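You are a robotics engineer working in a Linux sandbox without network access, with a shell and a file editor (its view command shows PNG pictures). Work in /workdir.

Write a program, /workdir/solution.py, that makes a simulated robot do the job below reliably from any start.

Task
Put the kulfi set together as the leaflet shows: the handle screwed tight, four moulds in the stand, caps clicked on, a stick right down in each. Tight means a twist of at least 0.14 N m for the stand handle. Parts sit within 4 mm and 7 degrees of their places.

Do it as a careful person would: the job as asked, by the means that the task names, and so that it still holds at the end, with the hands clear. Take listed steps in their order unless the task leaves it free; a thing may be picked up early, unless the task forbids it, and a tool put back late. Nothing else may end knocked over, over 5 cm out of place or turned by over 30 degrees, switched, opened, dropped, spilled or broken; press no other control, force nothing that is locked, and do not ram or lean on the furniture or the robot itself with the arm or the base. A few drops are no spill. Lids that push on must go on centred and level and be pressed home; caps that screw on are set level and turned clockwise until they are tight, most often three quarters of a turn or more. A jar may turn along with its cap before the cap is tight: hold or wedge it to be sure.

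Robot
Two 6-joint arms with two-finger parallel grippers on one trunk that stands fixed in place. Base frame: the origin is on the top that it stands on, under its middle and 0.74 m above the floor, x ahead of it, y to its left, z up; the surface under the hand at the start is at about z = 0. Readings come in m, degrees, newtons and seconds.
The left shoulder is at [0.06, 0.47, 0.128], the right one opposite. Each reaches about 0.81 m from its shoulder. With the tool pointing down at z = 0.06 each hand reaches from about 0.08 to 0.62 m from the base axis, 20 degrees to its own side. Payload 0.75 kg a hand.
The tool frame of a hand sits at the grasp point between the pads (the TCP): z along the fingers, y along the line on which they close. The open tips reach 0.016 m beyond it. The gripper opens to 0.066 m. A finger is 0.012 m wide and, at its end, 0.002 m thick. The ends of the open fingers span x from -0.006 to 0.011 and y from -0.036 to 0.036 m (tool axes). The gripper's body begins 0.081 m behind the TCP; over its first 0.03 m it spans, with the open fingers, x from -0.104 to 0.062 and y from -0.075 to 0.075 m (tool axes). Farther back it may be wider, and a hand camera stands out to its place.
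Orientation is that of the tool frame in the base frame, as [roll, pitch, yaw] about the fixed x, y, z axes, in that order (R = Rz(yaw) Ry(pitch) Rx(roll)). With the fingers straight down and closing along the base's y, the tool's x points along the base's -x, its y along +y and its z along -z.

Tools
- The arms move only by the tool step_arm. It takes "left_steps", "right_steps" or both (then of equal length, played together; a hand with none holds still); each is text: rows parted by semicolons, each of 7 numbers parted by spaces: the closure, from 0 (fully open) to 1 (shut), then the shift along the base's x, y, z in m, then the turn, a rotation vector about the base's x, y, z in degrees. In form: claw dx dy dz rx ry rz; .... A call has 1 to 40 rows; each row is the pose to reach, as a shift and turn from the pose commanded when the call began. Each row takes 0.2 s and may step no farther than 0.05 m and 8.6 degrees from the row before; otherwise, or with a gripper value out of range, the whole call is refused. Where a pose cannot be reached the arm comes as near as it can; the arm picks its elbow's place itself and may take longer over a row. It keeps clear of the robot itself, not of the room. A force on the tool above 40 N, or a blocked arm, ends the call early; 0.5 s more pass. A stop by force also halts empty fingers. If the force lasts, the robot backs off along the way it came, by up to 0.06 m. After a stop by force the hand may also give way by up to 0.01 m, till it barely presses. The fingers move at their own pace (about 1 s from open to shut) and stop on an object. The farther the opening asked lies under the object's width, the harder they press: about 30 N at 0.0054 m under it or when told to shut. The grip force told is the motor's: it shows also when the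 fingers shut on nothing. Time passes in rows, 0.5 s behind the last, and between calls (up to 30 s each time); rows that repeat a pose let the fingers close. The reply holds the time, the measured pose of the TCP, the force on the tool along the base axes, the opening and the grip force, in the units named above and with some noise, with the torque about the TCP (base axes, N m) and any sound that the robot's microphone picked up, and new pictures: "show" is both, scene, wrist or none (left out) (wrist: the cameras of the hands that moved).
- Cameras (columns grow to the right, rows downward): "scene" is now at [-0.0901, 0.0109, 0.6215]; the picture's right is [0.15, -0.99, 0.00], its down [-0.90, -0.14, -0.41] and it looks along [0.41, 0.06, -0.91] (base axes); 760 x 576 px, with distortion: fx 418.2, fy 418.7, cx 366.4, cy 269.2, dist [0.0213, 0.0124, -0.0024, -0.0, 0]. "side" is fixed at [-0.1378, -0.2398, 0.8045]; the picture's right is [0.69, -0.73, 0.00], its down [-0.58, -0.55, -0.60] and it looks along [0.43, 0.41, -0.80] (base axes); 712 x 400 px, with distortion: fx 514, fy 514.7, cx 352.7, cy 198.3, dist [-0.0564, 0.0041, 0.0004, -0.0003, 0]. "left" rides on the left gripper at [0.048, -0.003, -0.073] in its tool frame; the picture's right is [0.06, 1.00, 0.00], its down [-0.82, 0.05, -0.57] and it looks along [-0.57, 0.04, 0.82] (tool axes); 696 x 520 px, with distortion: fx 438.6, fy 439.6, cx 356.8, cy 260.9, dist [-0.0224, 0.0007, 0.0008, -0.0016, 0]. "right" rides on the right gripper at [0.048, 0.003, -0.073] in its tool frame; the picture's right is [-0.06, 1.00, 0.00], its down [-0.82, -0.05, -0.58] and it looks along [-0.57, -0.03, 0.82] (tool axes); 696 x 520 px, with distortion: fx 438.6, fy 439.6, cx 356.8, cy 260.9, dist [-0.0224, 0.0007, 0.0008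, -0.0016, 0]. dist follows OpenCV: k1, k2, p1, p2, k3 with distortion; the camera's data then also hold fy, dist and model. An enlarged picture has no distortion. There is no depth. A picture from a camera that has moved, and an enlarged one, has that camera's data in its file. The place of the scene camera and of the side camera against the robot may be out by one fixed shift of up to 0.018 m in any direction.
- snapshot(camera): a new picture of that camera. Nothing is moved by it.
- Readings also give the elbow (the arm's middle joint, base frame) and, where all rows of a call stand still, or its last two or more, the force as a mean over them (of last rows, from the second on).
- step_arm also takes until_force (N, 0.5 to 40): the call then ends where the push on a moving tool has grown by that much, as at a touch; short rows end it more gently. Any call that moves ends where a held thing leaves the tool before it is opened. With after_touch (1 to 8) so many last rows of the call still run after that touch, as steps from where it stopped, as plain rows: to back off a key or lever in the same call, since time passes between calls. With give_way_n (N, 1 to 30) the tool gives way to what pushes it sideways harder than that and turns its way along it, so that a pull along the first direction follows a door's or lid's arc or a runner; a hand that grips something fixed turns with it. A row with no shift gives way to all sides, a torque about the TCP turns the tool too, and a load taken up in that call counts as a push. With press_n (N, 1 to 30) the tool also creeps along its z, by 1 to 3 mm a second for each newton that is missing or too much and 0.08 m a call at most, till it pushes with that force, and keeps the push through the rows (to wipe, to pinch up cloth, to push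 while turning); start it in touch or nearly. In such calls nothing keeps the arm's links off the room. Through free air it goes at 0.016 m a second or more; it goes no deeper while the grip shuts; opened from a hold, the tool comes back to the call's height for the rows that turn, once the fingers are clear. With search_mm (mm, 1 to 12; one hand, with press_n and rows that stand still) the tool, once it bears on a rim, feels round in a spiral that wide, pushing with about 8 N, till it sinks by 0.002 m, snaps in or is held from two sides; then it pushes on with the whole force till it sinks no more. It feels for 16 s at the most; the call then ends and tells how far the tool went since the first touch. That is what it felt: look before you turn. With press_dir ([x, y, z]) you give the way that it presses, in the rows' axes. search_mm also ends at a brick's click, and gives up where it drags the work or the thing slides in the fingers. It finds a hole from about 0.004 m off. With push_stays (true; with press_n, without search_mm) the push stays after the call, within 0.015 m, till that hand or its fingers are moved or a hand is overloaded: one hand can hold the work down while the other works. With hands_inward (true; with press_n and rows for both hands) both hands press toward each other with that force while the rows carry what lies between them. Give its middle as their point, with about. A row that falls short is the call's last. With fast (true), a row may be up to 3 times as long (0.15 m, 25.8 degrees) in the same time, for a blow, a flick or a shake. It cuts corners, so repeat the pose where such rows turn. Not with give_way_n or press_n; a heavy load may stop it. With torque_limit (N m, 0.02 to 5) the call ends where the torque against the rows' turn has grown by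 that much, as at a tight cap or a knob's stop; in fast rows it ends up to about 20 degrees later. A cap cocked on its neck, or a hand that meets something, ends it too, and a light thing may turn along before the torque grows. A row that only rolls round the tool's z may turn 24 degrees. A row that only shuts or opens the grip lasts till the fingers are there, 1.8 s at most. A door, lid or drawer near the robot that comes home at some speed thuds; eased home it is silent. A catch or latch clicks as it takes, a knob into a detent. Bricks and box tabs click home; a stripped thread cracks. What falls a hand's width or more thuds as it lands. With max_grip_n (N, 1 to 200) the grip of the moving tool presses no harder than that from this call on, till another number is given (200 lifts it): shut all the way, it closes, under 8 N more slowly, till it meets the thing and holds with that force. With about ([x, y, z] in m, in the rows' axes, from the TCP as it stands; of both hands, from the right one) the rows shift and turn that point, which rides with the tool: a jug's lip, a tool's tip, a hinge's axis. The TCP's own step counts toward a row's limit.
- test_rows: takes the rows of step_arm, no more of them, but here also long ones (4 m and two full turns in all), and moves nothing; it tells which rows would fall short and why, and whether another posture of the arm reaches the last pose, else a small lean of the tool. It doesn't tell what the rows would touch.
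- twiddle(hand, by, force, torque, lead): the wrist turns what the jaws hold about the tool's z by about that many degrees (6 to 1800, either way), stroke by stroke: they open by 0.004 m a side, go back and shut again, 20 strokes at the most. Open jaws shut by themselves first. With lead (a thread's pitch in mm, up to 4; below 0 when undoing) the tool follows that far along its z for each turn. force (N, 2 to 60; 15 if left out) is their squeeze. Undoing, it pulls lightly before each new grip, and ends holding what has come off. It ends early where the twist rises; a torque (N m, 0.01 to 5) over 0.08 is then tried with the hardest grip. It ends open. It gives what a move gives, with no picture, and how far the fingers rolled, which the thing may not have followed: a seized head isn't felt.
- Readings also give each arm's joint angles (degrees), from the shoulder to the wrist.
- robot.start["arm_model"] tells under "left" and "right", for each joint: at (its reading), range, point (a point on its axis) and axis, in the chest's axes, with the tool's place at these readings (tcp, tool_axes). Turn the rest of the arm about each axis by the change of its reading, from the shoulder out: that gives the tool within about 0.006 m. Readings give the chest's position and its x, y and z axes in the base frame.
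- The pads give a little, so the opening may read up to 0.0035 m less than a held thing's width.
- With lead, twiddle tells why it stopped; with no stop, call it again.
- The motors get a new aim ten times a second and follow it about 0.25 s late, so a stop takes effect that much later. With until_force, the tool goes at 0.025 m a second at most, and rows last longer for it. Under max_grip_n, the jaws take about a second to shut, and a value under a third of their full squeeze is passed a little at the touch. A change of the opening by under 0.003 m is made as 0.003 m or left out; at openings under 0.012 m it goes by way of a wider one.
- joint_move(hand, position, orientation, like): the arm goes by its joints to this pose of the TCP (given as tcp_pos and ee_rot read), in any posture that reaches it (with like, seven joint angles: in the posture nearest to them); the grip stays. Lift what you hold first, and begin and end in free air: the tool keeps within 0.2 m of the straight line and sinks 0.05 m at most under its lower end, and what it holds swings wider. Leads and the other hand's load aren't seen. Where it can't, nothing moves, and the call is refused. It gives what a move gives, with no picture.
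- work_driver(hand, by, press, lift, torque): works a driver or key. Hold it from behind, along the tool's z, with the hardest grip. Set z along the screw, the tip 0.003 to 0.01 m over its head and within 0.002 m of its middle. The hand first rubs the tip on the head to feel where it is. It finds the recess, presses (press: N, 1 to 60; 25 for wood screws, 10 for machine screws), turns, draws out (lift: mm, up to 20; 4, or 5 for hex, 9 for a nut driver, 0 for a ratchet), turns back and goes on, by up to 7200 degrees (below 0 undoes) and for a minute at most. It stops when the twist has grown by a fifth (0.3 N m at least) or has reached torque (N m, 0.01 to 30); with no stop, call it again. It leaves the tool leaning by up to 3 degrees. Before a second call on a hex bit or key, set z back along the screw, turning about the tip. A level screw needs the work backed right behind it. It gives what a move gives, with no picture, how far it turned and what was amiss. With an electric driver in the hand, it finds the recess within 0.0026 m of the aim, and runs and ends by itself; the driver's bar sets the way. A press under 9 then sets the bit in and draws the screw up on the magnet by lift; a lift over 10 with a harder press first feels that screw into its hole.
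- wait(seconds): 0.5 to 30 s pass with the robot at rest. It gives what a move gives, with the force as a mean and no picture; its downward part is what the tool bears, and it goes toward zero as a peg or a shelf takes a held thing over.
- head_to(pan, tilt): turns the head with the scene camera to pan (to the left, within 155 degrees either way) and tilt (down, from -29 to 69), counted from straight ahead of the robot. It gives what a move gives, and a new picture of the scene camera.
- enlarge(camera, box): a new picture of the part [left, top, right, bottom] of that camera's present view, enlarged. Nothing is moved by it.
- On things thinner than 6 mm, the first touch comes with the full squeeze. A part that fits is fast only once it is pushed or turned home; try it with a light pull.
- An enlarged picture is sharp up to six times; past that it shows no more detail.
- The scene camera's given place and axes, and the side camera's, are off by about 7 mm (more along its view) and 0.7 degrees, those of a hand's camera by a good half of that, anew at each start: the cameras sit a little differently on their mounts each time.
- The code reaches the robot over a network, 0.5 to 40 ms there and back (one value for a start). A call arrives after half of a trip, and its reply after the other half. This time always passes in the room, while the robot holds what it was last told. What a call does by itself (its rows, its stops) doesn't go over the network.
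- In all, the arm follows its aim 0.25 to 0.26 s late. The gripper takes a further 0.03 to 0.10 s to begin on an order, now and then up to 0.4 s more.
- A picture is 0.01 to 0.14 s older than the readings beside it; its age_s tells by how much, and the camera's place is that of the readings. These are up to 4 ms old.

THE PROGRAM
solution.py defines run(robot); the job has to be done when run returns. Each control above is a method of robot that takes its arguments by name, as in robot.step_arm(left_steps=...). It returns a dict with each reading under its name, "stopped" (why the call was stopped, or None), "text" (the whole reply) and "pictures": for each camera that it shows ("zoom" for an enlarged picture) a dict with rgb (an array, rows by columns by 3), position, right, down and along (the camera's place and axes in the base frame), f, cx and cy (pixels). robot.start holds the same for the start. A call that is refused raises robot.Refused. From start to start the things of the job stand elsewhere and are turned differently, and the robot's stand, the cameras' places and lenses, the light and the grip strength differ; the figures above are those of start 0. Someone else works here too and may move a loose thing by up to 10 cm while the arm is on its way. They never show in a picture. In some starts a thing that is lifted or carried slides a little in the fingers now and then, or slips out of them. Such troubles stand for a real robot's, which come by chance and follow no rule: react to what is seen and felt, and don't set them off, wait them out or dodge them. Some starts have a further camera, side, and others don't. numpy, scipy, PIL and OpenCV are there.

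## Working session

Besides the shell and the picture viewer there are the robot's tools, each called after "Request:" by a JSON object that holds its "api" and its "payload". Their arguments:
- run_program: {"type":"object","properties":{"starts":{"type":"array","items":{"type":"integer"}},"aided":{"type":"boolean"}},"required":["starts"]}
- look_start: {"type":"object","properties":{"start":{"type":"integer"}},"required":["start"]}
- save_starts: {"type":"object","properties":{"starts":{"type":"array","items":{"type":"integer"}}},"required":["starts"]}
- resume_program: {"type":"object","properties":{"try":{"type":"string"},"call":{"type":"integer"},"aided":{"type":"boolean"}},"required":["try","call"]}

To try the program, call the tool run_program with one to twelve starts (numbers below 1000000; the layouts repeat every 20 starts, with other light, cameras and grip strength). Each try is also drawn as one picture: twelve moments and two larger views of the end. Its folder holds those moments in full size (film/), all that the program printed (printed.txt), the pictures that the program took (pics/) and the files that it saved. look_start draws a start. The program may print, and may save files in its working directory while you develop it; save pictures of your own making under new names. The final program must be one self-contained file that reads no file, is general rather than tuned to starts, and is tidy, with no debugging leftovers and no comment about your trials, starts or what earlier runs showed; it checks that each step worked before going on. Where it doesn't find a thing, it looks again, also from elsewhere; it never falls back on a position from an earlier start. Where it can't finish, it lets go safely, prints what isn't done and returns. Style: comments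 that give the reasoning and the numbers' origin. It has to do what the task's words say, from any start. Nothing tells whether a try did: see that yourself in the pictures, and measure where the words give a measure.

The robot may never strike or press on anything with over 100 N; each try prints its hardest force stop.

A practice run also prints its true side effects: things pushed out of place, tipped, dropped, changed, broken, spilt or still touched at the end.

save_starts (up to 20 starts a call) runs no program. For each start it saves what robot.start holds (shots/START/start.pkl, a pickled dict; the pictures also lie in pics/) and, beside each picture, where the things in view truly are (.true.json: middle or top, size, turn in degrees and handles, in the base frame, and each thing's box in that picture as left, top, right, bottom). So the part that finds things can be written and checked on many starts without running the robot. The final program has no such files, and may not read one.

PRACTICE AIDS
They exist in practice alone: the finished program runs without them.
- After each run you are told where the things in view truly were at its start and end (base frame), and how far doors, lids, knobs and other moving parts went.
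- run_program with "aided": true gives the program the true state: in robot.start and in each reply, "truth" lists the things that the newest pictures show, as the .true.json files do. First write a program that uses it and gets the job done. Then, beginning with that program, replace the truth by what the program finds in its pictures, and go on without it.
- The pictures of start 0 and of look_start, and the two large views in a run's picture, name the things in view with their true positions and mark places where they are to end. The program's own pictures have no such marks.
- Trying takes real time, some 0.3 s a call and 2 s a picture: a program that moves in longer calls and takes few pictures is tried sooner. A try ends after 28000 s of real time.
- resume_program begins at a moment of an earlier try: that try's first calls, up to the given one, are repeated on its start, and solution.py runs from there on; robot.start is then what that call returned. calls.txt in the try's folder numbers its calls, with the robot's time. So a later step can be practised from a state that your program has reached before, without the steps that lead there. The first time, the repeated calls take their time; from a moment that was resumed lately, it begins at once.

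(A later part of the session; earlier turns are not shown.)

```bash
cd /workdir && cat src/p2_arm.py src/p3_room.py
```

```text
# ---------------------------------------------------------------------------------------------
# An arm: where its tool truly is, and how to bring it somewhere in spite of its soft joints
# ---------------------------------------------------------------------------------------------

OPEN = 0.066
JOINTS = [0, 1, 3, 4, 5, 6]     # the third of the seven readings belongs to no joint
# Measured from commands and readings: a joint rests up to STICTION short of its command, and
# droops by DROOP for each N m of the arm's weight. STIFFNESS is its torque per radian of that.
STICTION = np.array([0.30, 0.57, 0.47, 0.08, 0.10, 0.24]) * DEG
DROOP = np.array([0, 0.18, 0.15, 0.4, 0.4, 0.3]) * DEG
STIFFNESS = np.array([50, 290, 260, 45, 60, 11.5])
# What calibration finds, and how large each is likely to be: joint offsets, bending per N m,
# shifts of the shoulder and of the fingers, and the camera's shift and turn on its mount.
OFFSETS, BENDING, BASE, TOOL, MOUNT = slice(0, 6), slice(6, 12), slice(12, 15), slice(15, 18), slice(18, 24)
ERROR_SIZES = np.r_[np.array([0.7, 1, 1, 2.5, 2.5, 2.5]) * DEG, np.array([0.01, 0.1, 0.2, 0.4, 0.2, 0.2]) * DEG,
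                    np.full(6, 1 * MM), np.full(3, 4 * MM), np.full(3, 0.3 * DEG)]
# Balls (x, y, z, radius; mm, tool frame) that cover the hand behind its fingers: the rail, the
# small camera, the large camera housing opposite it, the motor and the wrist.
HAND_BALLS = np.array(
    [(x, y, -84, 14) for x in (-11, 11) for y in range(-63, 64, 18)]
    + [(52, 0, -79, 13), (35, 0, -86, 8), (-80, 0, -108, 28), (-45, 0, -118, 16), (0, 0, -115, 30),
       (0, 0, -160, 36), (0, 0, -200, 42)]) * MM
LIMB_BALLS = 12                 # so many more, of 45 mm, cover the upper arm and the forearm


def turns(axis, angles):
    """Rotation matrices about a coordinate axis (0, 1 or 2), for any array of angles."""
    R = np.zeros(np.shape(angles) + (3, 3))
    i, j = (axis + 1) % 3, (axis + 2) % 3
    R[..., axis, axis] = 1
    R[..., i, i] = R[..., j, j] = np.cos(angles)
    R[..., j, i] = np.sin(angles)
    R[..., i, j] = -np.sin(angles)
    return R


class Arm:
    """Joint values q are the motors' readings; poses T are the tool's true ones unless 'read'."""

    def __init__(self, link, side):
        self.link, self.side = link, side
        start = link.robot.start
        model = start['arm_model'][side]
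        points = np.array(model['point'])[JOINTS]
        self.sign = model['axis'][0][2]         # the two arms are mirror images
        self.shoulder = points[1] + start['chest position']
        upper = points[2] - points[1]
        self.lengths = np.linalg.norm([upper, points[4] - points[2], model['tcp'] - points[4]], axis=1)
        self.crook = np.arccos(upper[2] / self.lengths[0]) - model['at'][1] * DEG
        self.low, self.high = np.array(model['range'])[JOINTS].T * DEG
        # Stay off the stops, the stretched elbow and the straight wrist, where the arm loses a motion.
        self.low = np.maximum(self.low + 8 * DEG, [-np.pi, -np.pi, self.crook + 16 * DEG, -np.pi, 14 * DEG, -np.pi])
        self.high = self.high - np.array([8, 8, 18, 8, 8, 8]) * DEG
        self.given_mount = inv(self.read_pose()) @ camera_pose(start['pictures'][side])
        self.errors = np.zeros(len(ERROR_SIZES))
        self.slack = np.zeros(6)    # how far each command leads its joint, droop aside
        self.closure = 1 - self.opening() / OPEN
        self.held = None
        self.known = None, None     # the reading from which the joints were last worked out, and they

    # -- readings

    def read_pose(self):
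        R = Rotation.from_euler('xyz', self.link.reading[self.side + '_ee_rot'], degrees=True)
        return pose(R.as_matrix(), self.link.reading[self.side + '_tcp_pos'])

    def joints(self):
        """The joints' readings, refined by the tool's place, which is told more finely."""
        if self.known[0] is not self.link.reading:
            q = np.array(self.link.reading[self.side + '_joint angles'])[JOINTS] * DEG
            weights = np.repeat([1 / (0.1 * MM), 1 / (0.05 * DEG)], 3)
            J = self.jacobian(q) * weights[:, None]
            miss = gap(self.chain(q)[0], self.read_pose()) * weights
            self.known = self.link.reading, q + np.linalg.solve(J.T @ J + np.eye(6) / (0.04 * DEG) ** 2, J.T @ miss)
        return self.known[1]

    def opening(self):
        return self.link.reading[self.side + '_gripper_width']

    def force(self):
        return np.array(self.link.reading[self.side + '_contact_force'])

    # -- kinematics

    def chain(self, q):
        """The tool's pose as read, the joints' axes and a point on each; q may be many rows."""
        q = np.moveaxis(q, -1, 0)
        waist = turns(2, self.sign * q[0])
        elbow = self.shoulder + self.lengths[0] * (waist @ turns(1, q[1] + self.crook))[..., 2]
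        forearm = waist @ turns(1, q[1] + q[2] - np.pi / 2)
        wrist = elbow + self.lengths[1] * forearm[..., 0]
        rolled = forearm @ turns(0, self.sign * q[3])
        hand = rolled @ turns(1, q[4]) @ turns(0, self.sign * q[5]) @ turns(1, np.pi / 2)
        T = np.zeros(q.shape[1:] + (4, 4))
        T[..., :3, :3], T[..., :3, 3], T[..., 3, 3] = hand, wrist + self.lengths[2] * hand[..., 2], 1
        axes = [self.sign * waist[..., 2], waist[..., 1], waist[..., 1], self.sign * forearm[..., 0],
                rolled[..., 1], self.sign * hand[..., 2]]
        shoulder = self.shoulder + 0 * elbow
        return T, np.stack(axes, -2), np.stack([shoulder, shoulder, elbow, wrist, wrist, wrist], -2)

    def jacobian(self, q):
        T, axes, points = self.chain(q)
        return np.r_[np.cross(axes, T[:3, 3] - points).T, axes.T]

    def weight_torques(self, q):
        """Gravity's torque on each joint, from the usual link masses (kg) of this kind of arm."""
        T, axes, points = self.chain(q)
        shoulder, elbow, wrist = np.moveaxis(points[..., 1:4, :], -2, 0)
        masses = [(1, 0.79, 0.13 * shoulder + 0.87 * elbow), (2, 0.73, 0.38 * elbow + 0.62 * wrist),
                  (5, 0.70, T[..., :3, 3] + T[..., :3, :3] @ [-0.02, 0, -0.1])]
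        return sum((np.arange(6) <= last) * -9.81 * mass
                   * np.cross(axes, centre[..., None, :] - points)[..., 2] for last, mass, centre in masses)

    def true_chain(self, q, errors=None):
        e = self.errors if errors is None else errors
        T, _, points = self.chain(q + e[OFFSETS] + e[BENDING] * self.weight_torques(q))
        return shift(e[BASE]) @ T @ shift(e[TOOL]), points + e[BASE]

    def tool(self, q=None):
        return self.true_chain(self.joints() if q is None else q)[0]

    def mount(self, errors=None):
        return nudge(self.given_mount, (self.errors if errors is None else errors)[MOUNT])

    def solve(self, T, beyond=0.0):
        """The readings at which the tool truly has pose T, or None if that is out of easy reach."""
        T = shift(-self.errors[BASE]) @ T @ shift(-self.errors[TOOL])
        upper, fore, hand = self.lengths
        wrist = T[:3, 3] - hand * T[:3, 2] - self.shoulder
        cosine = (wrist @ wrist - upper ** 2 - fore ** 2) / (2 * upper * fore)
        if abs(cosine) > 1:
            return None
        bend, heading = np.arccos(cosine), heading_of(wrist)
        lean = angle_between(wrist, Z) - np.arctan2(fore * np.sin(bend), upper + fore * cosine)
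        forearm = turns(2, heading) @ turns(1, lean + bend - np.pi / 2)
        M = forearm.T @ T[:3, :3] @ turns(1, -np.pi / 2)
        q = np.array([self.sign * heading, lean - self.crook, bend + self.crook,
                      self.sign * np.arctan2(M[1, 0], -M[2, 0]), np.arccos(np.clip(M[0, 0], -1, 1)),
                      self.sign * np.arctan2(M[0, 1], M[0, 2])]) - self.errors[OFFSETS]
        if (q < self.low - beyond).any() or (q > self.high + beyond).any():
            return None
        return q - self.errors[BENDING] * self.weight_torques(q)

    def reach(self, T):
        """As solve, for a motion under way: it may use up the reserve that planning leaves."""
        q = self.solve(T, 7 * DEG)
        if q is None:
            raise Trouble(f'the {self.side} arm cannot reach {T[:3, 3].round(3)}')
        return q

    def solve_line(self, A, B, count):
        """Joint values along the straight way from pose A to pose B, or None."""
        step = gap(A, B)
        path = [self.solve(nudge(A, step * t)) for t in np.linspace(0, 1, count + 1)]
        if any(q is None for q in path) or np.abs(np.diff(path, axis=0)).max() > 60 * DEG:
            return None

    def balls(self, path, opening):
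        """Balls that cover fingers, hand and arm along a path: centres (rows, balls, 3) and radii."""
        T, points = self.true_chain(np.atleast_2d(path))
        corners = finger_corners(opening).reshape(2, 3, 4, 3) * MM
        fingers = np.concatenate([(a + t * (b - a)).reshape(-1, 3) for a, b, ts in (
            (corners[:, 0], corners[:, 1], (0, 0.17, 0.35, 0.55, 0.78)),
            (corners[:, 1], corners[:, 2], (0, 0.4, 0.8, 1.3, 1.7))) for t in ts])
        local = np.r_[fingers, HAND_BALLS[:, :3]]
        hand = np.einsum('nij,mj->nmi', T[:, :3, :3], local) + T[:, None, :3, 3]
        t = np.linspace(0.2, 1, LIMB_BALLS // 2)[:, None]
        limbs = [points[:, None, a] * (1 - t) + points[:, None, a + 1] * t for a in (1, 2)]
        # The farther from the fingertips, the more a small error of the tool's tilt counts.
        radii = np.r_[0.06 * (15 * MM - fingers[:, 2]), HAND_BALLS[:, 3] + 4 * MM, np.full(LIMB_BALLS, 45 * MM)]
        return np.concatenate([hand] + limbs, axis=1), radii

    # -- motion

    def send(self, goals, leads, **options):
        """Runs the joints through `goals`, each command leading its goal by the `leads` row."""
        here = self.joints()
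        goals, leads = np.r_[[here], goals], np.r_[[self.slack], leads]
        aims = self.chain(goals + leads - DROOP * self.weight_torques(goals))[0]
        rows = [aims[0]]
        for T in aims[1:]:
            last, step = rows[-1], gap(rows[-1], T)
            count = int(max(np.linalg.norm(step[:3]) / 0.048, np.linalg.norm(step[3:]) / (8.3 * DEG))) + 1
            rows += [nudge(last, step * (i + 1) / count) for i in range(count)]
        for first in range(0, len(rows) - 1, 40):
            steps = [gap(rows[first], T) / np.repeat([1, DEG], 3) for T in rows[first + 1:first + 41]]
            text = ';'.join(' '.join(f'{value:.6f}' for value in (self.closure, *step)) for step in steps)
            reply = self.link.call('step_arm', **{self.side + '_steps': text}, **options)
            if reply['stopped']:
                self.slack = np.zeros(6)
                return reply
        self.slack = leads[-1] + goals[-1] - self.joints()
        return reply

    def follow(self, path, **options):
        """Runs through free air along joint values, each command led on by its joint's stiction."""
        start = anchor = self.joints()
        leads, lead = [], self.slack.clip(-2 * STICTION, 2 * STICTION)
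        for q in path:
            moved, way = np.abs(q - anchor) > 0.03 * DEG, np.sign(q - anchor)
            lead = np.where(moved, way * np.maximum(way * lead, 0.9 * STICTION), lead)
            anchor = np.where(moved, q, anchor)
            leads.append(lead)
        reply = self.send(np.array(path), np.array(leads), **options)
        if not reply['stopped']:
            # A joint that did move now trails by just its stiction, whatever was reckoned before.
            way = np.sign(lead)
            went = way * self.joints() - (way * np.r_[[start], path]).min(axis=0) > 0.1 * DEG
            self.slack = np.where(went, way * STICTION, self.slack)
        if reply['stopped'] and 'until_force' not in options:
            raise Trouble(f'the {self.side} arm was stopped: {reply["stopped"]}')
        return reply

    def travel(self, corners, speed=0.16):
        """Goes through joint values in straight joint moves that start and end gently."""
        path = []
        for a, b in zip([self.joints()] + list(corners), corners):
            T = self.tool(a + np.outer(np.linspace(0, 1, 9), b - a))
            steps = np.array([gap(A, B) for A, B in zip(T, T[1:])])
            rows = 8 * max(np.linalg.norm(steps[:, :3], axis=1).max() / (0.2 * speed),
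                           np.linalg.norm(steps[:, 3:], axis=1).max() / (7 * DEG))
            t = np.linspace(0, 1, int(1.15 * rows) + 3)[1:]
            path += list(a + np.outer(t - 0.15 * np.sin(2 * np.pi * t) / (2 * np.pi), b - a))
        self.follow(path)

    def glide(self, T, speed=0.05, **options):
        """Moves the tool straight to pose T."""
        start = self.tool()
        step = gap(start, T)
        count = int(max(np.linalg.norm(step[:3]) / (0.2 * speed), np.linalg.norm(step[3:]) / (6 * DEG))) + 2
        return self.follow([self.reach(nudge(start, step * t)) for t in np.linspace(0, 1, count + 1)[1:]], **options)

    def settle(self, T, point=np.zeros(3), within=0.8 * MM):
        """Creeps up on pose T until `point`, given in the tool's frame, is where it should be.

        The big joints move in jerks of 2 to 3 mm, so the last bit is left to the wrist alone.
        """
        allowed = np.r_[within, within, 1.5 * MM, np.full(3, 1.5 * DEG)]
        for _ in range(12):
            q, now = self.joints(), self.tool()
            miss = gap(now @ shift(point), T @ shift(point)) / allowed
            if np.linalg.norm(miss) < 1.2:
                return
            _, axes, points = self.chain(q)
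            wrist = np.r_[np.cross(axes, place(now, point) - points).T, axes.T][:, 3:] / allowed[:, None]
            turn = np.linalg.lstsq(wrist, miss, rcond=None)[0]
            if np.linalg.norm(miss - wrist @ turn) < 1:
                self.send([q + np.r_[0, 0, 0, 0.8 * turn]] * 2, [self.slack * (0, 0, 0, 1, 1, 1)] * 2)
            else:
                self.follow([q + 0.6 * (self.reach(T) - q)] * 2)

    def jaws(self, opening, **options):
        """Sets the fingers; an opening of 0 grips with the full force."""
        self.closure = float(np.clip(1 - opening / OPEN, 0, 1))
        text = ';'.join([f'{self.closure:.4f} 0 0 0 0 0 0'] * 3)
        return self.link.call('step_arm', **{self.side + '_steps': text}, **options)

    def look(self):
        """A picture from this hand's camera, with its own fingers left out."""
        picture = self.link.call('snapshot', camera=self.side)['pictures'][self.side]
        tool = self.tool()
        view = View(picture, tool @ self.mount())
        for finger in finger_corners(self.opening()):
            view.masked |= view.silhouette(place(tool, finger * MM), 6)
        return view

    def mask(self, view):
        """Marks the pixels that this arm covers in another camera's picture."""
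        centres, radii = self.balls(self.joints(), OPEN)
        ball = unit(np.array(list(itertools.product((-1, 0, 1), repeat=3)), float))
        bodies = [centre + radius * ball for centre, radius in zip(centres[0], radii) if radius > 10 * MM]
        for body in [*bodies, *place(self.tool(), finger_corners(self.opening()) * MM)]:
            view.masked |= view.silhouette(body, 4)


class Link:
    """The robot's controls, with the latest readings kept at hand."""

    def __init__(self, robot):
        self.robot, self.reading = robot, robot.start

    def call(self, control, **arguments):
        try:
            reply = getattr(self.robot, control)(**arguments)
        except self.robot.Refused as refusal:
            raise Trouble(f'{control} was refused: {refusal}') from refusal
        if 'left_tcp_pos' in reply:
            self.reading = reply
        return reply


# ---------------------------------------------------------------------------------------------
# The room: what stands where, and ways round it
# ---------------------------------------------------------------------------------------------

TRAY_FLOOR = 4 * MM
POLE = (shift([-0.04, 0, 0.35]), np.array([0.085, 0.045, 0.35]))    # the trunk leans back inside this box
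WIDE = 15 * MM                                                      # room kept on the way between places


def outside(*excess):
    """Distance to a box or cylinder, from how far a point lies beyond it along each of its axes."""
    excess = np.array(excess)
    return np.linalg.norm(np.maximum(excess, 0), axis=0) + np.minimum(excess.max(axis=0), 0)


class Room:
    def __init__(self, arms):
        self.arms = arms
        self.parts = []
        self.fixtures = {'pole': POLE}      # boxes that are not to be touched: pose and half sizes
        self.random = np.random.default_rng(0)

    def all(self, kind):
        return [part for part in self.parts if part.kind == kind]

    def besides(self, *parts):
        return [part for part in self.parts if part not in parts]

    def other(self, arm):
        return next(a for a in self.arms if a is not arm)

    def distance(self, points, spare=()):
        """From each point to the nearest thing on the table, or to the table."""
        nearest = points[..., 2] - TRAY_FLOOR
        for T, half in self.fixtures.values():
            nearest = np.minimum(nearest, outside(*np.moveaxis(np.abs(place(inv(T), points)) - half, -1, 0)))
        for part in self.besides(*spare):
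            near = np.linalg.norm(points - part.centre(), axis=-1) - part.shape.size < nearest
            x, y, z = place(inv(part.T), points[near]).T[:, :, None]
            cx, cy, radius, bottom, top = part.shape.bulk.T
            apart = outside(np.hypot(x - cx, y - cy) - radius, np.maximum(bottom - z, z - top))
            nearest[near] = np.minimum(nearest[near], apart.min(axis=1))
        return nearest

    def gaps(self, arm, path, opening=None, spare=(), load=True):
        """How near each ball of the arm, and of its load, comes to anything at each row of a path."""
        path = np.atleast_2d(path)
        centres, radii = arm.balls(path, arm.opening() if opening is None else opening)
        if arm.held and load:
            T = arm.tool(path) @ arm.held.in_hand
            skin = np.einsum('nij,mj->nmi', T[:, :3, :3], arm.held.shape.skin) + T[:, None, :3, 3]
            centres, radii = np.concatenate([skin, centres], axis=1), np.r_[np.zeros(skin.shape[1]), radii]
        apart = self.distance(centres, [*spare, arm.held])
        # The hand also has to miss its own arm's foot and shoulder, and all of it the other arm.
        hand = centres[:, :-LIMB_BALLS]
        from_axis = np.linalg.norm(hand[..., :2] - arm.shoulder[:2], axis=-1)
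        for radius, top in ((0.105, 0.07), (0.065, 0.17)):
            apart[:, :-LIMB_BALLS] = np.minimum(apart[:, :-LIMB_BALLS], outside(from_axis - radius, hand[..., 2] - top))
        other = self.other(arm)
        theirs, their_radii = other.balls(other.joints(), other.opening())
        between = (cdist(centres.reshape(-1, 3), theirs[0]) - their_radii).min(axis=1)
        return np.minimum(apart, between.reshape(apart.shape)) - radii

    def clearance(self, arm, path, opening=None):
        return self.gaps(arm, path, opening).min(axis=1)

    def rate(self, arm, poses, opening, spare=()):
        """The cost of going straight from pose to pose: infinite if it can't be done, low if roomy."""
        lines = []
        for A, B in zip(poses, poses[1:]):
            lines.append(arm.solve_line(A, B, 2 + int(np.linalg.norm(gap(A, B)[:3]) / (25 * MM))))
            if lines[-1] is None:
                return np.inf
        path = np.concatenate(lines)
        gaps = self.gaps(arm, path, opening, spare, load=False)
        if gaps.min() < 0:
            return np.inf
        reserve = np.minimum(path - arm.low, arm.high - path).min(axis=0)
        return 0.3 * np.exp(-gaps.min(axis=0) / (5 * MM)).sum() + 2 * np.exp(-reserve / (12 * DEG)).sum()

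    def route(self, arm, goal, margin=WIDE):
        """Corners of a way in straight joint moves to the goal: the shortest among random ones."""
        ends = np.array([arm.joints(), goal])
        tight = np.minimum(self.clearance(arm, ends) - 1.5 * MM, margin)
        reach = np.array([0.55, 0.55, 0.45, 0.2, 0.25, 0.11])   # m of the hand's travel per radian, at most

        def free(a, b):
            path = np.linspace(a, b, int(np.linalg.norm((b - a) * reach) / (12 * MM)) + 2)
            # Near an end that is itself in a tight spot, less room has to do.
            from_ends = np.linalg.norm((path[:, None] - ends) * reach, axis=2)
            return (self.clearance(arm, path) >= np.minimum((tight + 0.1 * from_ends).min(axis=1), margin)).all()

        nodes = ends
        for spread in (0, 0.05, 0.1, 0.2):
            if spread:
                between = ends[0] + np.outer(self.random.uniform(-0.3, 1.3, 60).clip(0, 1), ends[1] - ends[0])
                extra = (between + self.random.normal(size=(60, 6)) * spread / np.maximum(reach, 0.3)).clip(arm.low, arm.high)
                nodes = np.r_[nodes, extra[self.clearance(arm, extra) > 1.5 * margin]]
            cost = cdist(nodes * reach, nodes * reach) + 0.1
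            checked = set()
            for _ in range(150):
                before = dijkstra(cost, indices=0, return_predecessors=True)[1]
                if before[1] < 0:
                    break
                way = [1]
                while way[0] != 0:
                    way.insert(0, before[way[0]])
                for a, b in zip(way, way[1:]):
                    if (a, b) not in checked and not free(nodes[a], nodes[b]):
                        cost[a, b] = cost[b, a] = np.inf
                        break
                    checked.add((a, b))
                else:
                    return nodes[way[1:]]
        raise Trouble(f'the {arm.side} arm finds no free way')
```

```bash
cd /workdir && cat src/p4_sense.py src/p5_find.py src/p6_cell.py
```

```text
# ---------------------------------------------------------------------------------------------
# The head's camera
# ---------------------------------------------------------------------------------------------

class Head:
    """The head is turned to the table once and then left alone, so one calibration serves."""

    def __init__(self, link):
        self.link = link
        self.whole = View(link.call('head_to', pan=0, tilt=52)['pictures']['scene'])

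    def enlarged(self, middle, half):
        half = np.minimum(half, self.whole.size / 2)
        middle = np.clip(middle, half, self.whole.size - half)
        box = [int(round(value)) for value in (*(middle - half), *(middle + half))]
        return self.link.call('enlarge', camera='scene', box=box)['pictures']['zoom']

    def close_up(self, point, radius):
        half = max(radius / self.whole.pixel_size(point), self.whole.size[1] / 12)
        half = half * self.whole.size / self.whole.size[1]
        return View(self.enlarged(self.whole.pixels(point), half), self.whole.T)

    def panorama(self):
        """The table in one sharp picture, pieced together from six enlarged ones."""
        f, size = 2.8 * self.whole.f[0], (self.whole.size * (2.8, 1.8)).astype(int)
        total, weights = 0, 1e-6
        for middle in itertools.product((0.18, 0.5, 0.82), (0.345, 0.655)):
            tile = self.enlarged(middle * self.whole.size, 0.18 * self.whole.size)
            scale = f / tile['f']
            warp = np.c_[scale * np.eye(2), size / 2 - scale * np.array([tile['cx'], tile['cy']])]
            rows, columns = (np.minimum(np.arange(n), np.arange(n)[::-1]) for n in tile['rgb'].shape[:2])
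            weight = cv2.warpAffine(np.outer(rows, columns).astype(np.float32), warp, tuple(map(int, size)))[..., None]
            total += weight * cv2.warpAffine(tile['rgb'], warp, tuple(map(int, size)), flags=cv2.INTER_CUBIC)
            weights += weight
        return View({'rgb': total / weights, 'f': f, 'cx': size[0] / 2, 'cy': size[1] / 2}, self.whole.T)

    def calibrate(self, stand):
        """Moves the camera to where it sees the stand in the place that the arms found for it."""
        view = self.close_up(stand.centre(), 0.1)
        guess = search(view, STAND, [stand.T @ spin(a * DEG) for a in (-3, 0, 3)], 150, level=False)[0][1]
        trust = belief(15 * MM, 15 * MM, 0.7 * DEG, 0.7 * DEG, pivot=view.T[:3, 3] - stand.T[:3, 3])
        seen, share = fit([view], STAND, guess, trust, expected=stand.T, blurs=(8, 6, 4, 3, 2, 1.5, 1, 1))
        if share < 0.55:
            raise Trouble('the head does not see the stand where the hands saw it')
        self.whole.T = stand.T @ inv(seen) @ self.whole.T


# ---------------------------------------------------------------------------------------------
# Calibration of the arms: the stand, seen from many postures, has to come out in one place
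# ---------------------------------------------------------------------------------------------

FINGERTIPS = np.array([4, 0, 10]) * MM


def viewpoints(room, arm, target, count=7):
    """Postures that show the target to the hand's camera and tell the joints' errors apart best."""
    towards, postures = heading_of(target - arm.shoulder), []
    for _ in range(4000):
        heading, tilt, roll, distance = room.random.uniform([-50, 0, -110, 0.17], [50, 60, 110, 0.27])
        R = hand_axes(towards + heading * DEG, tilt * DEG) @ rot(roll * DEG * Z)
        sight = R @ rot(-25 * DEG * Y) @ Z     # passes between the open fingertips
        q = arm.solve(pose(R, target - distance * sight - R @ arm.given_mount[:3, 3]))
        # The arm is not yet calibrated, so it keeps three times the usual room.
        if sight[2] < -0.5 and q is not None and room.clearance(arm, q, OPEN)[0] > 3 * WIDE:
            postures.append(q)
            if len(postures) == 60:
                break
    if len(postures) < count:
        raise Trouble(f'the {arm.side} hand cannot look at the stand')
    postures = np.array(postures)
    cameras = [arm.true_chain(postures, e)[0] @ arm.mount(e) @ shift(0.2 * Z)
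               for e in np.r_[[np.zeros(len(ERROR_SIZES))], np.diag(ERROR_SIZES)]]
    effects = np.array([[gap(A, B) for A, B in zip(cameras[0], moved)] for moved in cameras[1:]])
    effects = np.r_[effects, np.eye(6)[:, None].repeat(len(postures), axis=1) * 0.05] / SIGHTING_ERROR
    told = np.einsum('inj,knj->nik', effects, effects)
    known, chosen = np.eye(len(effects)), []
    for _ in range(count):
        chosen.append(np.linalg.slogdet(known + told)[1].argmax())
        known, told[chosen[-1]] = known + told[chosen[-1]], 0
    return min(itertools.permutations(postures[chosen]),
               key=lambda order: np.abs(np.diff(order, axis=0)).max(axis=1).sum())


SIGHTING_ERROR = np.repeat([0.4 * MM, 0.15 * DEG], 3)


def fingertips_seen(arm, views):
    """The fingertips in the camera's frame: in the mean of some pictures only the fingers are sharp."""
    mean = View({'rgb': np.mean([view.rgb for view in views], axis=0), 'f': views[0].f[0], 'fy': views[0].f[1],
                 'cx': views[0].c[0], 'cy': views[0].c[1]}, arm.given_mount)
    fingers = finger_edges(arm.opening())
    trust = belief(4 * MM, 4 * MM, 0.3 * DEG, 0.3 * DEG, pivot=arm.given_mount[:3, 3])
    guesses = [T for _, T in search(mean, fingers, [shift(z * MM * Z) for z in range(-9, 10, 3)], 60)]
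    tool, share = max((fit([mean], fingers, T, trust, np.eye(4), blurs=(10, 7, 5, 3, 2, 1.5, 1)) for T in guesses[:3]),
                      key=lambda result: result[1])
    return place(inv(arm.given_mount) @ tool, FINGERTIPS) if share > 0.5 else None


def solve_errors(arms, stand, sightings, fingertips):
    """Fits both arms' errors and the stand's place to all sightings; returns each one's misfit."""
    count = len(ERROR_SIZES)

    def stand_pose(x):
        return shift([*(x[-3:-1] * 20 * MM), 0]) @ stand.T @ spin(x[-1] * 3 * DEG)

    def misfits(x):
        rows = []
        for arm, errors in zip(arms, x[:-3].reshape(2, count) * ERROR_SIZES):
            if sightings[arm]:
                q, seen = map(np.array, zip(*sightings[arm]))
                T = arm.true_chain(q, errors)[0] @ arm.mount(errors) @ seen @ inv(stand_pose(x))
                rows.append(np.c_[place(T, stand.centre()) - stand.centre(),
                                  Rotation.from_matrix(T[:, :3, :3]).as_rotvec()] / SIGHTING_ERROR)
        return np.concatenate(rows)

    def residuals(x):
        tips = [(place(inv(arm.mount(errors)), FINGERTIPS) - fingertips[arm]) / (0.3 * MM)
                for arm, errors in zip(arms, x[:-3].reshape(2, count) * ERROR_SIZES) if fingertips.get(arm) is not None]
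        return np.r_[misfits(x).ravel(), np.ravel(tips), x]

    x = least_squares(residuals, np.r_[np.ravel([arm.errors / ERROR_SIZES for arm in arms]), 0, 0, 0],
                      loss='soft_l1', f_scale=2.5, xtol=1e-4).x
    result = np.abs(misfits(x)).max(axis=1)
    arms[0].errors, arms[1].errors = x[:-3].reshape(2, count) * ERROR_SIZES
    stand.T = stand_pose(x)
    return result


# ---------------------------------------------------------------------------------------------
# Finding things on the table
# ---------------------------------------------------------------------------------------------

def turned_about(T, degrees):
    return [spin(a * DEG) @ T for a in degrees]


def on_table(T):
    """The same place and turn, but level and on the table top."""
    return shift(T[:3, 3] * (1, 1, 0)) @ spin(heading_of(T[:3, 0]))


def lying(height, slope=0):
    """On its side along x, its foot's middle at this height and its axis rising by the slope."""
    return pose(rot((90 - slope) * DEG * Y), height * MM * Z)


GRID = 20 * MM
GROUND = GRID * np.array(list(itertools.product(range(4, 33), range(-30, 31), [0])))    # what the arms can reach
UPRIGHT = shift(TRAY_FLOOR * Z)
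ALL_ROUND = range(0, 360, 10)
# How each thing is laid out at first, and how else it can come to rest on the table or a tray.
LAID_OUT = {'stand': turned_about(np.eye(4), range(0, 90, 10)), 'handle': [UPRIGHT], 'cap': [UPRIGHT],
            'rack': turned_about(UPRIGHT, range(-18, 19, 3)),
            'mould': turned_about(lying(30), range(-20, 21, 5))}
FALLEN = {
    'handle': turned_about(lying(11.5, 2.3), ALL_ROUND),
    'mould': turned_about(lying(13, 7), ALL_ROUND) + [UPRIGHT, lying(90, -90)],
    'cap': [lying(24, -90)] + turned_about(lying(25, -62), range(0, 360, 30)) + turned_about(lying(26), range(0, 360, 20)),
    'stick': turned_about(lying(4.5), range(0, 180, 4))}


def colour_cues(view):
    """Where the picture is steel, red or dark wood, judged against the table's own colour."""
    ground = view.pixels(GROUND)
    ground = ground[view.inside(ground)].astype(int)
    red, green, blue = np.moveaxis((view.rgb + 1) / np.median(view.rgb[ground[:, 1], ground[:, 0]], axis=0), 2, 0)
    return {'steel': (blue > 1.07 * red) & (green > 0.3), 'red': red > 1.7 * green,
            'dark wood': (green < 0.5) & (red > 1.25 * blue) & (red < 1.9 * green)}


def find(view, shape, rests, allowed, count=1, others=(), cue=None):
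    """The likeliest places of a shape that rests in one of these ways: (share, pose), best first.

    `allowed` tells whether a pose makes sense; `cue` marks the pixels where its middle may be.
    """
    grid = GROUND if cue is not None else GROUND[(np.round(GROUND / GRID) % 3 == 0).all(axis=1)]
    reach = (0.6 if cue is not None else 1.8) * GRID / view.pixel_size(grid.mean(axis=0))
    if cue is not None:
        cue = cv2.blur(cue.astype(np.float32), (2 * int(reach) + 1,) * 2) > 0.08
    guesses = []
    for rest in rests:
        middle = place(rest, shape.middle)
        pixels = view.pixels(grid + middle[2] * Z)
        keep = view.inside(pixels)
        if cue is not None:
            keep[keep] = cue[pixels[keep, 1].astype(int), pixels[keep, 0].astype(int)]
        guesses += filter(allowed, (shift(point - middle * (1, 1, 0)) @ rest for point in grid[keep]))
    found, tried = [], []
    for _, T in search(view, shape, guesses, reach, shrink=4 if shape.size > 100 * MM else 2):
        middle = place(T, shape.middle)
        if sum(np.linalg.norm(middle - other) < 25 * MM for other in tried) >= 3:
            continue
        tried.append(middle)
        # The rest's height and slope hold; any turn about the upright is free.
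        trust = belief(10 * MM, 3 * MM, 2 * DEG, 8 * DEG, pivot=middle - T[:3, 3])
        T, share = fit([view], shape, T, trust, others=others, blurs=(6, 4, 3, 2, 1.5, 1))
        found.append((share, T))
        if len(tried) >= 4 * count + 12:
            break
    best = []
    for share, T in sorted(found, key=lambda item: -item[0]):
        if all(np.linalg.norm(place(T, shape.middle) - place(other, shape.middle)) > 25 * MM for _, other in best):
            best.append((share, T))
    return best


# ---------------------------------------------------------------------------------------------
# The work cell: moves and looks that all steps share
# ---------------------------------------------------------------------------------------------

COUNTS = {'stand': 1, 'rack': 1, 'handle': 1, 'mould': 4, 'cap': 4, 'stick': 4}
COLOURS = {'stand': 'steel', 'mould': 'steel', 'cap': 'red', 'rack': 'dark wood'}
SURE = {'stand': 0.6, 'rack': 0.5, 'handle': 0.62, 'mould': 0.64, 'cap': 0.6, 'stick': 0.55}


class Cell:
    def __init__(self, robot):
        self.link = Link(robot)
        self.arms = self.left, self.right = Arm(self.link, 'left'), Arm(self.link, 'right')
        self.room = Room(self.arms)
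        self.head = self.stand = None

    def go(self, arm, q, margin=WIDE):
        if np.abs(q - arm.joints()).max() > 0.2 * DEG:
            arm.travel(self.room.route(arm, q, margin))

    def rest_posture(self, arm, heading=None):
        """Drawn in, high, and turned outwards: out of the head's view and of the other arm's way."""
        heading = np.sign(arm.shoulder[1]) * 15 * DEG if heading is None else heading
        out = np.array([np.cos(heading), np.sin(heading), 0])
        return arm.solve(pose(hand_axes(heading, 0), arm.shoulder * (1, 1, 0) + 0.24 * out + 0.28 * Z))

    def park(self, *arms):
        for arm in arms:
            self.go(arm, self.rest_posture(arm))

    def begin(self):
        """Nothing has been seen yet, so each arm draws in and up before it swings aside."""
        for arm in self.arms:
            arm.travel([self.rest_posture(arm, heading_of(arm.tool()[:3, 3] - arm.shoulder)), self.rest_posture(arm)])
        self.head = Head(self.link)

    def survey(self):
        """Checks each loose thing against a new picture of the table, and seeks those that are gone."""
        room, view = self.room, self.head.panorama()
        cues = colour_cues(view)
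        share, leaflet = find(view, LEAFLET_LINES, turned_about(shift(3 * MM * Z), range(-18, 19, 3)), lambda T: True)[0]
        note('leaflet', share, ps(leaflet))
        room.fixtures['leaflet'] = leaflet @ LEANING @ shift([0.02, 0, 0.15]), np.array([0.022, 0.212, 0.155])

        def allowed(T):
            behind, aside, _ = place(inv(leaflet), T[:3, 3])
            return behind < 0 or abs(aside) > 0.22

        known, room.parts = room.parts, [part for part in room.parts if part.arm or part.seat is not None]
        for kind, count in COUNTS.items():
            shape = SHAPES[kind]
            lines = RACK_LINES if kind == 'rack' else shape
            for part in known:
                if part.kind == kind and part not in room.parts and self.confirm(view, part, lines):
                    room.parts.append(part)
            if kind == 'stick':
                for hole in HOLES if room.all('rack') else ():
                    part = Part(kind, room.all('rack')[0].T @ shift(hole * MM * X))
                    if not self.taken(part) and self.confirm(view, part, lines):
                        room.parts.append(part)
            for rests in (LAID_OUT, FALLEN):
                missing = count - len(room.all(kind))
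                if missing and kind in rests:
                    cue = cues.get(COLOURS.get(kind))
                    if cue is not None:
                        for body in [place(leaflet, LEAFLET_LINES.lines.reshape(-1, 3))] + [place(p.T, p.shape.skin) for p in room.parts]:
                            cue = cue & ~view.silhouette(body, 6)
                    for share, T in find(view, lines, rests[kind], allowed, missing, cue=cue):
                        note('found', kind, round(share, 2), ps(T))
                        part = Part(kind, T)
                        if share > SURE[kind] and len(room.all(kind)) < count and not self.taken(part):
                            room.parts.append(part)
        self.stand = next(iter(room.all('stand')), None)
        for i, mould in enumerate(room.all('mould')):
            if abs(mould.centre()[2] - 30 * MM) < 3 * MM and abs(mould.T[2, 2]) < 0.06:
                level = shift(mould.T[:3, 3] * (1, 1, 0)) @ spin(heading_of(mould.T[:3, 2]))
                for along, half_width in ((13.5, 25), (78.5, 32)):
                    room.fixtures['cradle', i, along] = level @ shift(along * MM * X), np.array([3, half_width, 26]) * MM

    def taken(self, part):
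        return any(np.linalg.norm(other.centre() - part.centre()) < 20 * MM for other in self.room.parts)

    def confirm(self, view, part, lines):
        guesses = search(view, lines, [part.T], 4 if part.kind == 'stick' else 45, self.room.parts)
        if not guesses:
            return False
        trust = belief(2 * MM if part.kind == 'stick' else 10 * MM, 2 * MM, 2 * DEG, 5 * DEG)
        T, share = fit([view], lines, guesses[0][1], trust, others=self.room.parts)
        note('confirm', part.kind, round(share, 2), gs(part.T, T))
        if share > SURE[part.kind]:
            part.T = T
        return share > SURE[part.kind]

    def calibrate(self):
        stand = self.stand
        stand.T = on_table(stand.T)
        sightings, fingertips = {arm: [] for arm in self.arms}, {}
        for arm in self.arms:
            views = []
            for q in viewpoints(self.room, arm, stand.centre()):
                self.go(arm, q, 2.5 * WIDE)
                self.link.call('wait', seconds=0.5)
                views.append(arm.look())
                view = views[-1]
                guesses = [shift(d * view.T[:3, 2]) @ stand.T @ spin(a * DEG) for a in (-8, -4, 0, 4, 8) for d in (-0.015, 0, 0.015)]
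                trust = belief(30 * MM, 30 * MM, 8 * DEG, 8 * DEG)
                T, share = max((fit([view], STAND, T, trust, blurs=(8, 6, 4, 3, 2, 1.5, 1, 1))
                                for _, T in search(view, STAND, guesses, 160, level=False)[:2]), key=lambda r: r[1])
                if share > 0.6:
                    sightings[arm].append((arm.joints(), inv(view.T) @ T))
                    misfits = solve_errors(self.arms, stand, sightings, fingertips)
            fingertips[arm] = fingertips_seen(arm, views)
            self.park(arm)
        misfits = solve_errors(self.arms, stand, sightings, fingertips)
        note('calibration', misfits.round(1), fingertips.values(), stand.T[:3, 3])
        for arm in self.arms: note(arm.side, (arm.errors / ERROR_SIZES).round(1))
        self.head.calibrate(stand)
        self.room.parts = []
```

```bash
cd /workdir && cat src/p7_hands.py solution.py dev/harness.py dev/mock.py dev/b1.py dev/t1.py; ls runs runs/012_start0 shots | head -100; tail -5 runs/012_start0/calls.txt
```

```text
# ---------------------------------------------------------------------------------------------
# Taking hold of parts and setting them down
# ---------------------------------------------------------------------------------------------

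PAD = np.array([4.3, 0, 9]) * MM    # the spot between the pads that is put on a part's axis
BACK = shift(-70 * MM * Z)          # from a grip to where the hand looks before it, and withdraws to
SPINS = np.arange(0, 360, 7.5) * DEG


class Grip:
    """A hold across a part's axis at this height, the fingers leaning by `tilt` from that axis."""

    def __init__(self, height, tilt, width):
        self.T = pose(hand_axes(0, tilt * DEG), height * MM * Z) @ shift(-PAD)
        self.width = width * MM
        self.opening = min(self.width + 16 * MM, OPEN)


def lifted(T, height):
    return shift(height * Z) @ T


class Hands(Cell):
    def stance(self, arm, part, grip):
        """The best side from which to take this grip: its cost and the tool's pose."""
        down = part.T[:3, :3].T @ -Z
        # What doesn't stand upright is taken from above, with the fingers closing level.
        spins = SPINS if abs(down[2]) > 0.95 else heading_of(down) + np.array([0, np.pi])
        poses = [part.T @ spin(angle) @ grip.T for angle in spins]
        return min(((self.room.rate(arm, [T @ BACK, T, lifted(T, 45 * MM)], grip.opening, [part]), T) for T in poses),
                   key=lambda option: option[0])

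    def berth(self, arm, in_hand, goal, drop, opening, spare=()):
        """The best turn in which to lower a held part onto its goal: its cost and the tool's pose."""
        poses = [goal @ spin(angle) @ inv(in_hand) for angle in SPINS]
        return min(((self.room.rate(arm, [lifted(T, drop), T, T @ BACK], opening, spare), T) for T in poses),
                   key=lambda option: option[0])

    def head_view(self, point, radius):
        view = self.head.close_up(point, radius)
        for arm in self.arms:
            arm.mask(view)
        return view

    def sight(self, arm, part, reach=50):
        """Corrects a resting part's pose from this hand's camera; False if it isn't there."""
        view, others = arm.look(), self.room.besides(part)
        trust = belief(6 * MM, 1 * MM, 1.5 * DEG, 5 * DEG, pivot=part.centre() - part.T[:3, 3])
        starts = [part.T] + [T for _, T in search(view, part.shape, [part.T], reach, others)]
        T, share = max((fit([view], part.shape, T, trust, part.T, others, blurs=(8, 6, 4, 3, 2, 1.5, 1)) for T in starts),
                       key=lambda result: result[1])
        note('sight', part.kind, round(share, 2), gs(part.T, T))
        if share > 0.5:
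            part.T = T
        return share > 0.5

    def take(self, arm, part, grip):
        cost, T = self.stance(arm, part, grip)
        if cost == np.inf:
            raise Trouble(f'the {arm.side} hand cannot get at the {part.kind}')
        arm.jaws(grip.opening)
        self.go(arm, arm.reach(T @ BACK))
        if not self.sight(arm, part):
            raise Trouble(f'the {part.kind} is not where it was')
        across = np.cross(part.T[:3, 2], T[:3, 1]) if abs(part.T[2, 2]) > 0.95 else Z
        T = min((part.T @ spin(heading_of(part.T[:3, :3].T @ across) + turn) @ grip.T for turn in (0, np.pi)),
                key=lambda option: np.linalg.norm(gap(T, option)[3:]))
        near = T @ shift(-12 * MM * Z)
        arm.glide(near)
        arm.settle(near, PAD, 1.2 * MM)
        arm.glide(T, 0.02)
        arm.settle(T, PAD, 1.2 * MM)
        note('before grip', gs(T, arm.tool()))
        arm.jaws(0)
        note('gripped', arm.opening(), gs(T, arm.tool()))
        if not grip.width - 4.5 * MM < arm.opening() < grip.width + 2.5 * MM:
            raise Trouble(f'the fingers closed to {arm.opening() / MM:.0f} mm on the {part.kind}')
        arm.held, part.arm, part.seat = part, arm, None
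        part.in_hand = inv(arm.tool()) @ part.T
        # The pads have drawn the part, or the hand, onto their middle plane.
        part.in_hand[1, 3] -= place(part.in_hand, place(grip.T, PAD))[1]
        arm.glide(lifted(arm.tool(), 45 * MM))

    def inspect(self, arm):
        """Measures how the part lies in the hand; False if it is not there any more."""
        part, view, tool = arm.held, arm.look(), arm.tool()
        expected = tool @ part.in_hand
        # Between flat pads a part can only slide in their plane and turn about their normal.
        trust = belief(3 * MM, 0.7 * MM, 1 * DEG, 5 * DEG, tool[:3, [2, 0, 1]], place(tool, PAD) - expected[:3, 3])
        T, share = fit([view], part.shape, expected, trust, blurs=(12, 8, 6, 4, 3, 2, 1.5))
        note('in hand', part.kind, round(share, 2), gs(part.in_hand, inv(tool) @ T), arm.opening())
        part.T, part.in_hand = T, inv(tool) @ T
        return share > 0.45

    def let_go(self, arm, opening):
        part = arm.held
        part.T = arm.tool() @ part.in_hand
        arm.jaws(opening)
        arm.held = part.arm = None
        arm.glide(arm.tool() @ BACK)
import sys; sys.path.insert(0, '/workdir/dev')
import harness as H
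from harness import *
def zoom(c, point, r, name):
    v = c.head_view(point, r); draw(v, [], f"{STATE['n']:04d}_{name}"); return v
def run(robot):
    robot = Rec(robot); c = restore('/workdir/runs/007_start0/ck_cal.pkl', robot); c.__class__ = Hands
    c.room.parts = []; c.survey(); compare(c)
    # stiffness: press on the table
    arm = c.left; arm.jaws(0)
    T = pose(hand_axes(-0.7, 40 * DEG), [0.19, 0.06, 0.03]); c.go(arm, arm.reach(T)); T = lifted(T, -0.016); arm.glide(T, .02)
    q = arm.joints(); lead0 = arm.slack.copy(); J = arm.jacobian(q)
    for F in (0, 5, 10, 15, 20, 25, 30, 20, 10, 0):
        lead = lead0 + J.T @ [0, 0, -F, 0, 0, 0] / STIFFNESS
        r = arm.send([q] * 4, [lead] * 4)
        note(F, r['stopped'], r.get('left_mean force'), r['left_contact_force'], r['left_ft_torque'], 'e', np.degrees(arm.slack).round(2), 'tau', (J.T @ np.r_[r['left_contact_force'], r['left_ft_torque']]).round(2), gs(T, arm.tool()))
    arm.glide(lifted(T, .04))
    seats = [c.stand.T @ shift([x * MM, y * MM, 4 * MM]) for x, y in RINGS]
    seats.sort(key=lambda S: S[1, 3])
    for mould, seat in zip(c.room.all('mould'), seats[:2]):
        g = Grip(62, 60, 37)
        c.take(arm, mould, g); c.inspect(arm)
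        cost, T = c.berth(arm, mould.in_hand, seat, 0.065, g.opening); note('berth', cost, ps(T))
        c.go(arm, arm.reach(lifted(T, 0.065))); c.inspect(arm); zoom(c, seat[:3, 3] + 0.07 * Z, .07, 'hover')
        foot = mould.in_hand[:3, 3]
        arm.settle(lifted(T, 0.06), foot, 1.5 * MM); arm.glide(lifted(T, 0.012)); arm.settle(lifted(T, 0.012), foot); arm.glide(lifted(T, 0.002), .02)
        note('before release', gs(T, arm.tool())); zoom(c, seat[:3, 3] + 0.05 * Z, .07, 'low')
        c.let_go(arm, g.opening); mould.T = seat.copy(); c.sight(arm, mould); mould.seat = inv(c.stand.T) @ seat
    c.park(arm); zoom(c, c.stand.centre(), .1, 'done'); compare(c)
    checkpoint(c, 'moulds')
# development harness: loads src/p*.py into this module, adds logging, overlays and checkpoints
import sys, os, glob, pickle, time, json, traceback
for _f in sorted(glob.glob('/workdir/src/p*.py')): exec(compile(open(_f).read(), _f, 'exec'), globals())
np.set_printoptions(suppress=True, linewidth=200, precision=4)
STATE = {'n': 0, 't': 0, 'k': 0, 'truth': {}, 'overlay': True}
LOG = open('log.txt', 'w') if 'runs' in os.getcwd() or os.environ.get('DEVLOG') else open(os.devnull, 'w')
def note(*a):
    print(f"[{STATE['n']} {STATE['t']:.0f}s]", *a, file=LOG, flush=True)
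def ps(T):
    return f"({T[0,3]*1e3:.1f},{T[1,3]*1e3:.1f},{T[2,3]*1e3:.1f}) z({np.degrees(T[0,2]):.1f},{np.degrees(T[1,2]):.1f},{T[2,2]:.2f})"
def gs(A, B):
    g = gap(A, B); return f"{(g[:3]*1e3).round(1)}mm {np.degrees(g[3:]).round(1)}deg"
class Rec:
    def __init__(s, robot): s.r = robot; s.start = robot.start; s.Refused = robot.Refused; s.calls = open('detail.txt', 'w')
    def __getattr__(s, name):
        def call(**k):
            r = getattr(s.r, name)(**k); STATE['n'] += 1; STATE['t'] = r.get('time_s', STATE['t'])
            if r.get('truth'): STATE['truth'] = r['truth']
            side = k.get('hand') or ('left' if 'left_steps' in k else 'right' if 'right_steps' in k else None)
            kk = {a: (b.count(';') + 1 if a.endswith('_steps') else b) for a, b in k.items()}
            extra = [l for l in r.get('text', '').split('\n') if l and not l.startswith(('left_', 'right_', 'time_s', 'chest', 'head pan'))]
            print(STATE['n'], STATE['t'], name, kk, r.get('stopped') or '', *([r[side + x] for x in ('_tcp_pos', '_contact_force', '_ft_torque', '_gripper_width')] if side and 'left_tcp_pos' in r else []), extra if name not in ('snapshot', 'enlarge') else '', file=s.calls, flush=True)
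            return r
        return call
def draw(view, items, name=None, crop=True):
    im = np.clip(view.rgb, 0, 255).astype(np.uint8)[..., ::-1].copy(); im[view.masked > 0] //= 2
    for shape, T, colour in items:
        for u, v in view.outline(shape, T)[1]: cv2.circle(im, (int(u * 4), int(v * 4)), 3, colour, -1, cv2.LINE_AA, 2)
    if name: os.makedirs('ov', exist_ok=True); cv2.imwrite(f'ov/{name}.jpg', im)
    return im
_fit = fit
def fit(views, shape, T, trust, expected=None, others=(), **k):
    R, share = _fit(views, shape, T, trust, expected, others, **k)
    if STATE['overlay'] and max(v.size[0] for v in views) < 1000:
        kind = next((n for n, s in SHAPES.items() if s is shape), 'wires'); STATE['k'] += 1
        for i, v in enumerate(views): draw(v, [(shape, T if expected is None else expected, (255, 0, 0)), (shape, R, (0, 255, 0))], f"{STATE['n']:04d}_{STATE['k']:03d}{'abc'[i]}_{kind}_{int(share*100)}")
    return R, share
class _P(pickle.Pickler):
    def persistent_id(s, o):
        if isinstance(o, Rec): return 'robot'
        if isinstance(o, (Turned, Wires)): return next((n for n, v in globals().items() if v is o), None)
def checkpoint(job, name):
    with open(f'ck_{name}.pkl', 'wb') as f: _P(f).dump((job, STATE['n']))
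    note('checkpoint', name)
def restore(path, robot=None):
    class U(pickle.Unpickler):
        def persistent_load(s, pid): return robot if pid == 'robot' else globals()[pid]
    job, STATE['n'] = U(open(path, 'rb')).load()
    return job
def true_parts(things):
    out = []
    for t in things:
        kind = {'kulfi stand': 'stand', 'kulfi mould': 'mould', 'mould cap': 'cap', 'kulfi stick': 'stick', 'stand handle': 'handle'}.get(t['name'])
        if not kind: continue
        R = rot(t['yaw'] * DEG * Z) @ rot((-90 * DEG if t['tilt'] > 60 else 0) * X)
        out.append(Part(kind, pose(R, t['centre']) @ shift(-SHAPES[kind].middle)))
    return out

_pano = Head.panorama
def _panorama(self):
    v = _pano(self); n = STATE['n']
    cv2.imwrite(f'pano{n}.png', np.clip(v.rgb[..., ::-1], 0, 255).astype(np.uint8)); pickle.dump((v.f, v.c, v.T), open(f'pano{n}.pkl', 'wb'))
    return v
Head.panorama = _panorama
def compare(c):
    c.link.call('snapshot', camera='scene')
    out = []
    for t in true_parts(STATE['truth']):
        P = c.room.all(t.kind)
        d = min(([round(x * 1e3) for x in p.centre() - t.centre()] for p in P), key=np.linalg.norm) if P else None
        out.append(f'{t.kind}{d}')
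    note('vs truth', ' '.join(out), {k: len(c.room.all(k)) for k in COUNTS})
# kinematic stand-in for the simulator: no pictures, perception stubbed
import sys; sys.path.insert(0, '/workdir/dev')
import harness as H
from harness import *
class Mock:
    class Refused(Exception): pass
    def __init__(s, job):
        s.job = job; s.start = job.link.reading; s.r = {k: v for k, v in s.start.items() if k != 'pictures'}; s.t = 0
        s.cmd = {a.side: a.chain(a.joints() + a.slack - DROOP * a.weight_torques(a.joints()))[0] for a in job.arms}
    def reply(s, **k): s.r = dict(s.r, stopped=None, text='', time_s=s.t, **k); return s.r
    def step_arm(s, **k):
        out = {}
        for a in s.job.arms:
            if a.side + '_steps' not in k: continue
            rows = np.array([r.split() for r in k[a.side + '_steps'].split(';')], float); s.t += .5 + .2 * len(rows)
            assert len(rows) <= 40
            P = [np.eye(4)] + [nudge(np.eye(4), r[1:] * np.repeat([1, DEG], 3)) for r in rows]
            for A, B in zip(P, P[1:]): g = gap(A, B); assert np.linalg.norm(g[:3]) <= .05 and (np.linalg.norm(g[3:]) <= 8.6 * DEG or np.linalg.norm(np.cross(g[3:], s.cmd[a.side][:3, 2])) < 1e-3), g
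            s.cmd[a.side] = nudge(s.cmd[a.side], rows[-1, 1:] * np.repeat([1, DEG], 3))
            e, a.errors = a.errors, np.zeros(24); q = a.solve(s.cmd[a.side], 14 * DEG); a.errors = e
            assert q is not None
            q = q + DROOP * a.weight_torques(q); old = a.joints(); q = np.clip(old, q - STICTION, q + STICTION); T = a.chain(q)[0]
            w = OPEN * (1 - rows[-1, 0])
            if rows[-1, 0] > .99: w = s.width(a, a.tool(q))
            out.update({a.side + '_tcp_pos': T[:3, 3], a.side + '_ee_rot': Rotation.from_matrix(T[:3, :3]).as_euler('xyz', degrees=True), a.side + '_joint angles': np.insert(np.degrees(q), 2, 0), a.side + '_gripper_width': w})
        return s.reply(**out)
    def width(s, a, T):
        for p in s.job.room.parts:
            PT = p.arm.tool() @ p.in_hand if p.arm and p.arm is not a else T @ p.in_hand if p.arm else p.T
            x, y, z = place(inv(PT), place(T, PAD))
            if np.hypot(x, y) < .008 and 0 < z < p.shape.height and p.kind != 'stand':
                return {'cap': .0476, 'stick': .005, 'mould': .022 + .018 * min(z / .074, 1), 'handle': .0274 if z > .1 else .01}[p.kind] - .001
        return 0
    def __getattr__(s, name): return lambda **k: s.reply()
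def stub():
    H.LOG = sys.stdout
    Hands.sight = lambda s, arm, part, *a, **k: True
    def inspect(s, arm): arm.held.T = arm.tool() @ arm.held.in_hand; return True
    Hands.inspect = inspect; Hands.head_view = lambda *a, **k: None; Cell.survey = lambda s: None
    H.draw = H.compare = H.checkpoint = lambda *a, **k: None
if __name__ == '__main__':
    stub(); os.chdir('/tmp')
    _restore = H.restore
    def restore(path, robot):
        job = _restore(path, robot); robot.r = Mock(job); parts = list(job.room.parts)
        Cell.survey = lambda s: setattr(s.room, 'parts', s.room.parts or parts)
        return job
    H.restore = restore
    import runpy
    class Dummy: start = None; Refused = Mock.Refused
    runpy.run_path('/workdir/solution.py')['run'](Dummy())
from harness import *
STATE['overlay'] = False
def loadpano(path):
    f, c, T = pickle.load(open(f'/workdir/runs/{path}.pkl', 'rb'))[:3]
    return View({'rgb': cv2.imread(f'/workdir/runs/{path}.png')[..., ::-1], 'f': f[0], 'cx': c[0], 'cy': c[1]}, T)
from b1 import *
import harness
harness.LOG = sys.stdout
class R: start = pickle.load(open('/workdir/shots/0/start.pkl', 'rb'))
c = Cell(R()); v = loadpano(sys.argv[1])
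class Hd:
    def panorama(s): return v
c.head = Hd(); t = time.time(); c.survey(); print(time.time() - t, [p.kind for p in c.room.parts])
runs:
002_start0
003_start0
004_start0
005_start33
005_start48
005_start8
006_start0
007_start0
007_start9
008_start0
009_start0
010_start0
011_start0
012_start0

runs/012_start0:
calls.txt
ck_moulds.pkl
detail.txt
film
film.png
log.txt
ov
pano68.pkl
pano68.png
pics
printed.txt
solution.py

shots:
0
1
10
11
12
13
14
15
16
17
18
19
2
3
4
5
6
7
8
9
132 252.8 s step_arm
133 252.8 s snapshot
134 259.8 s step_arm
135 259.8 s enlarge
136 259.9 s snapshot
```

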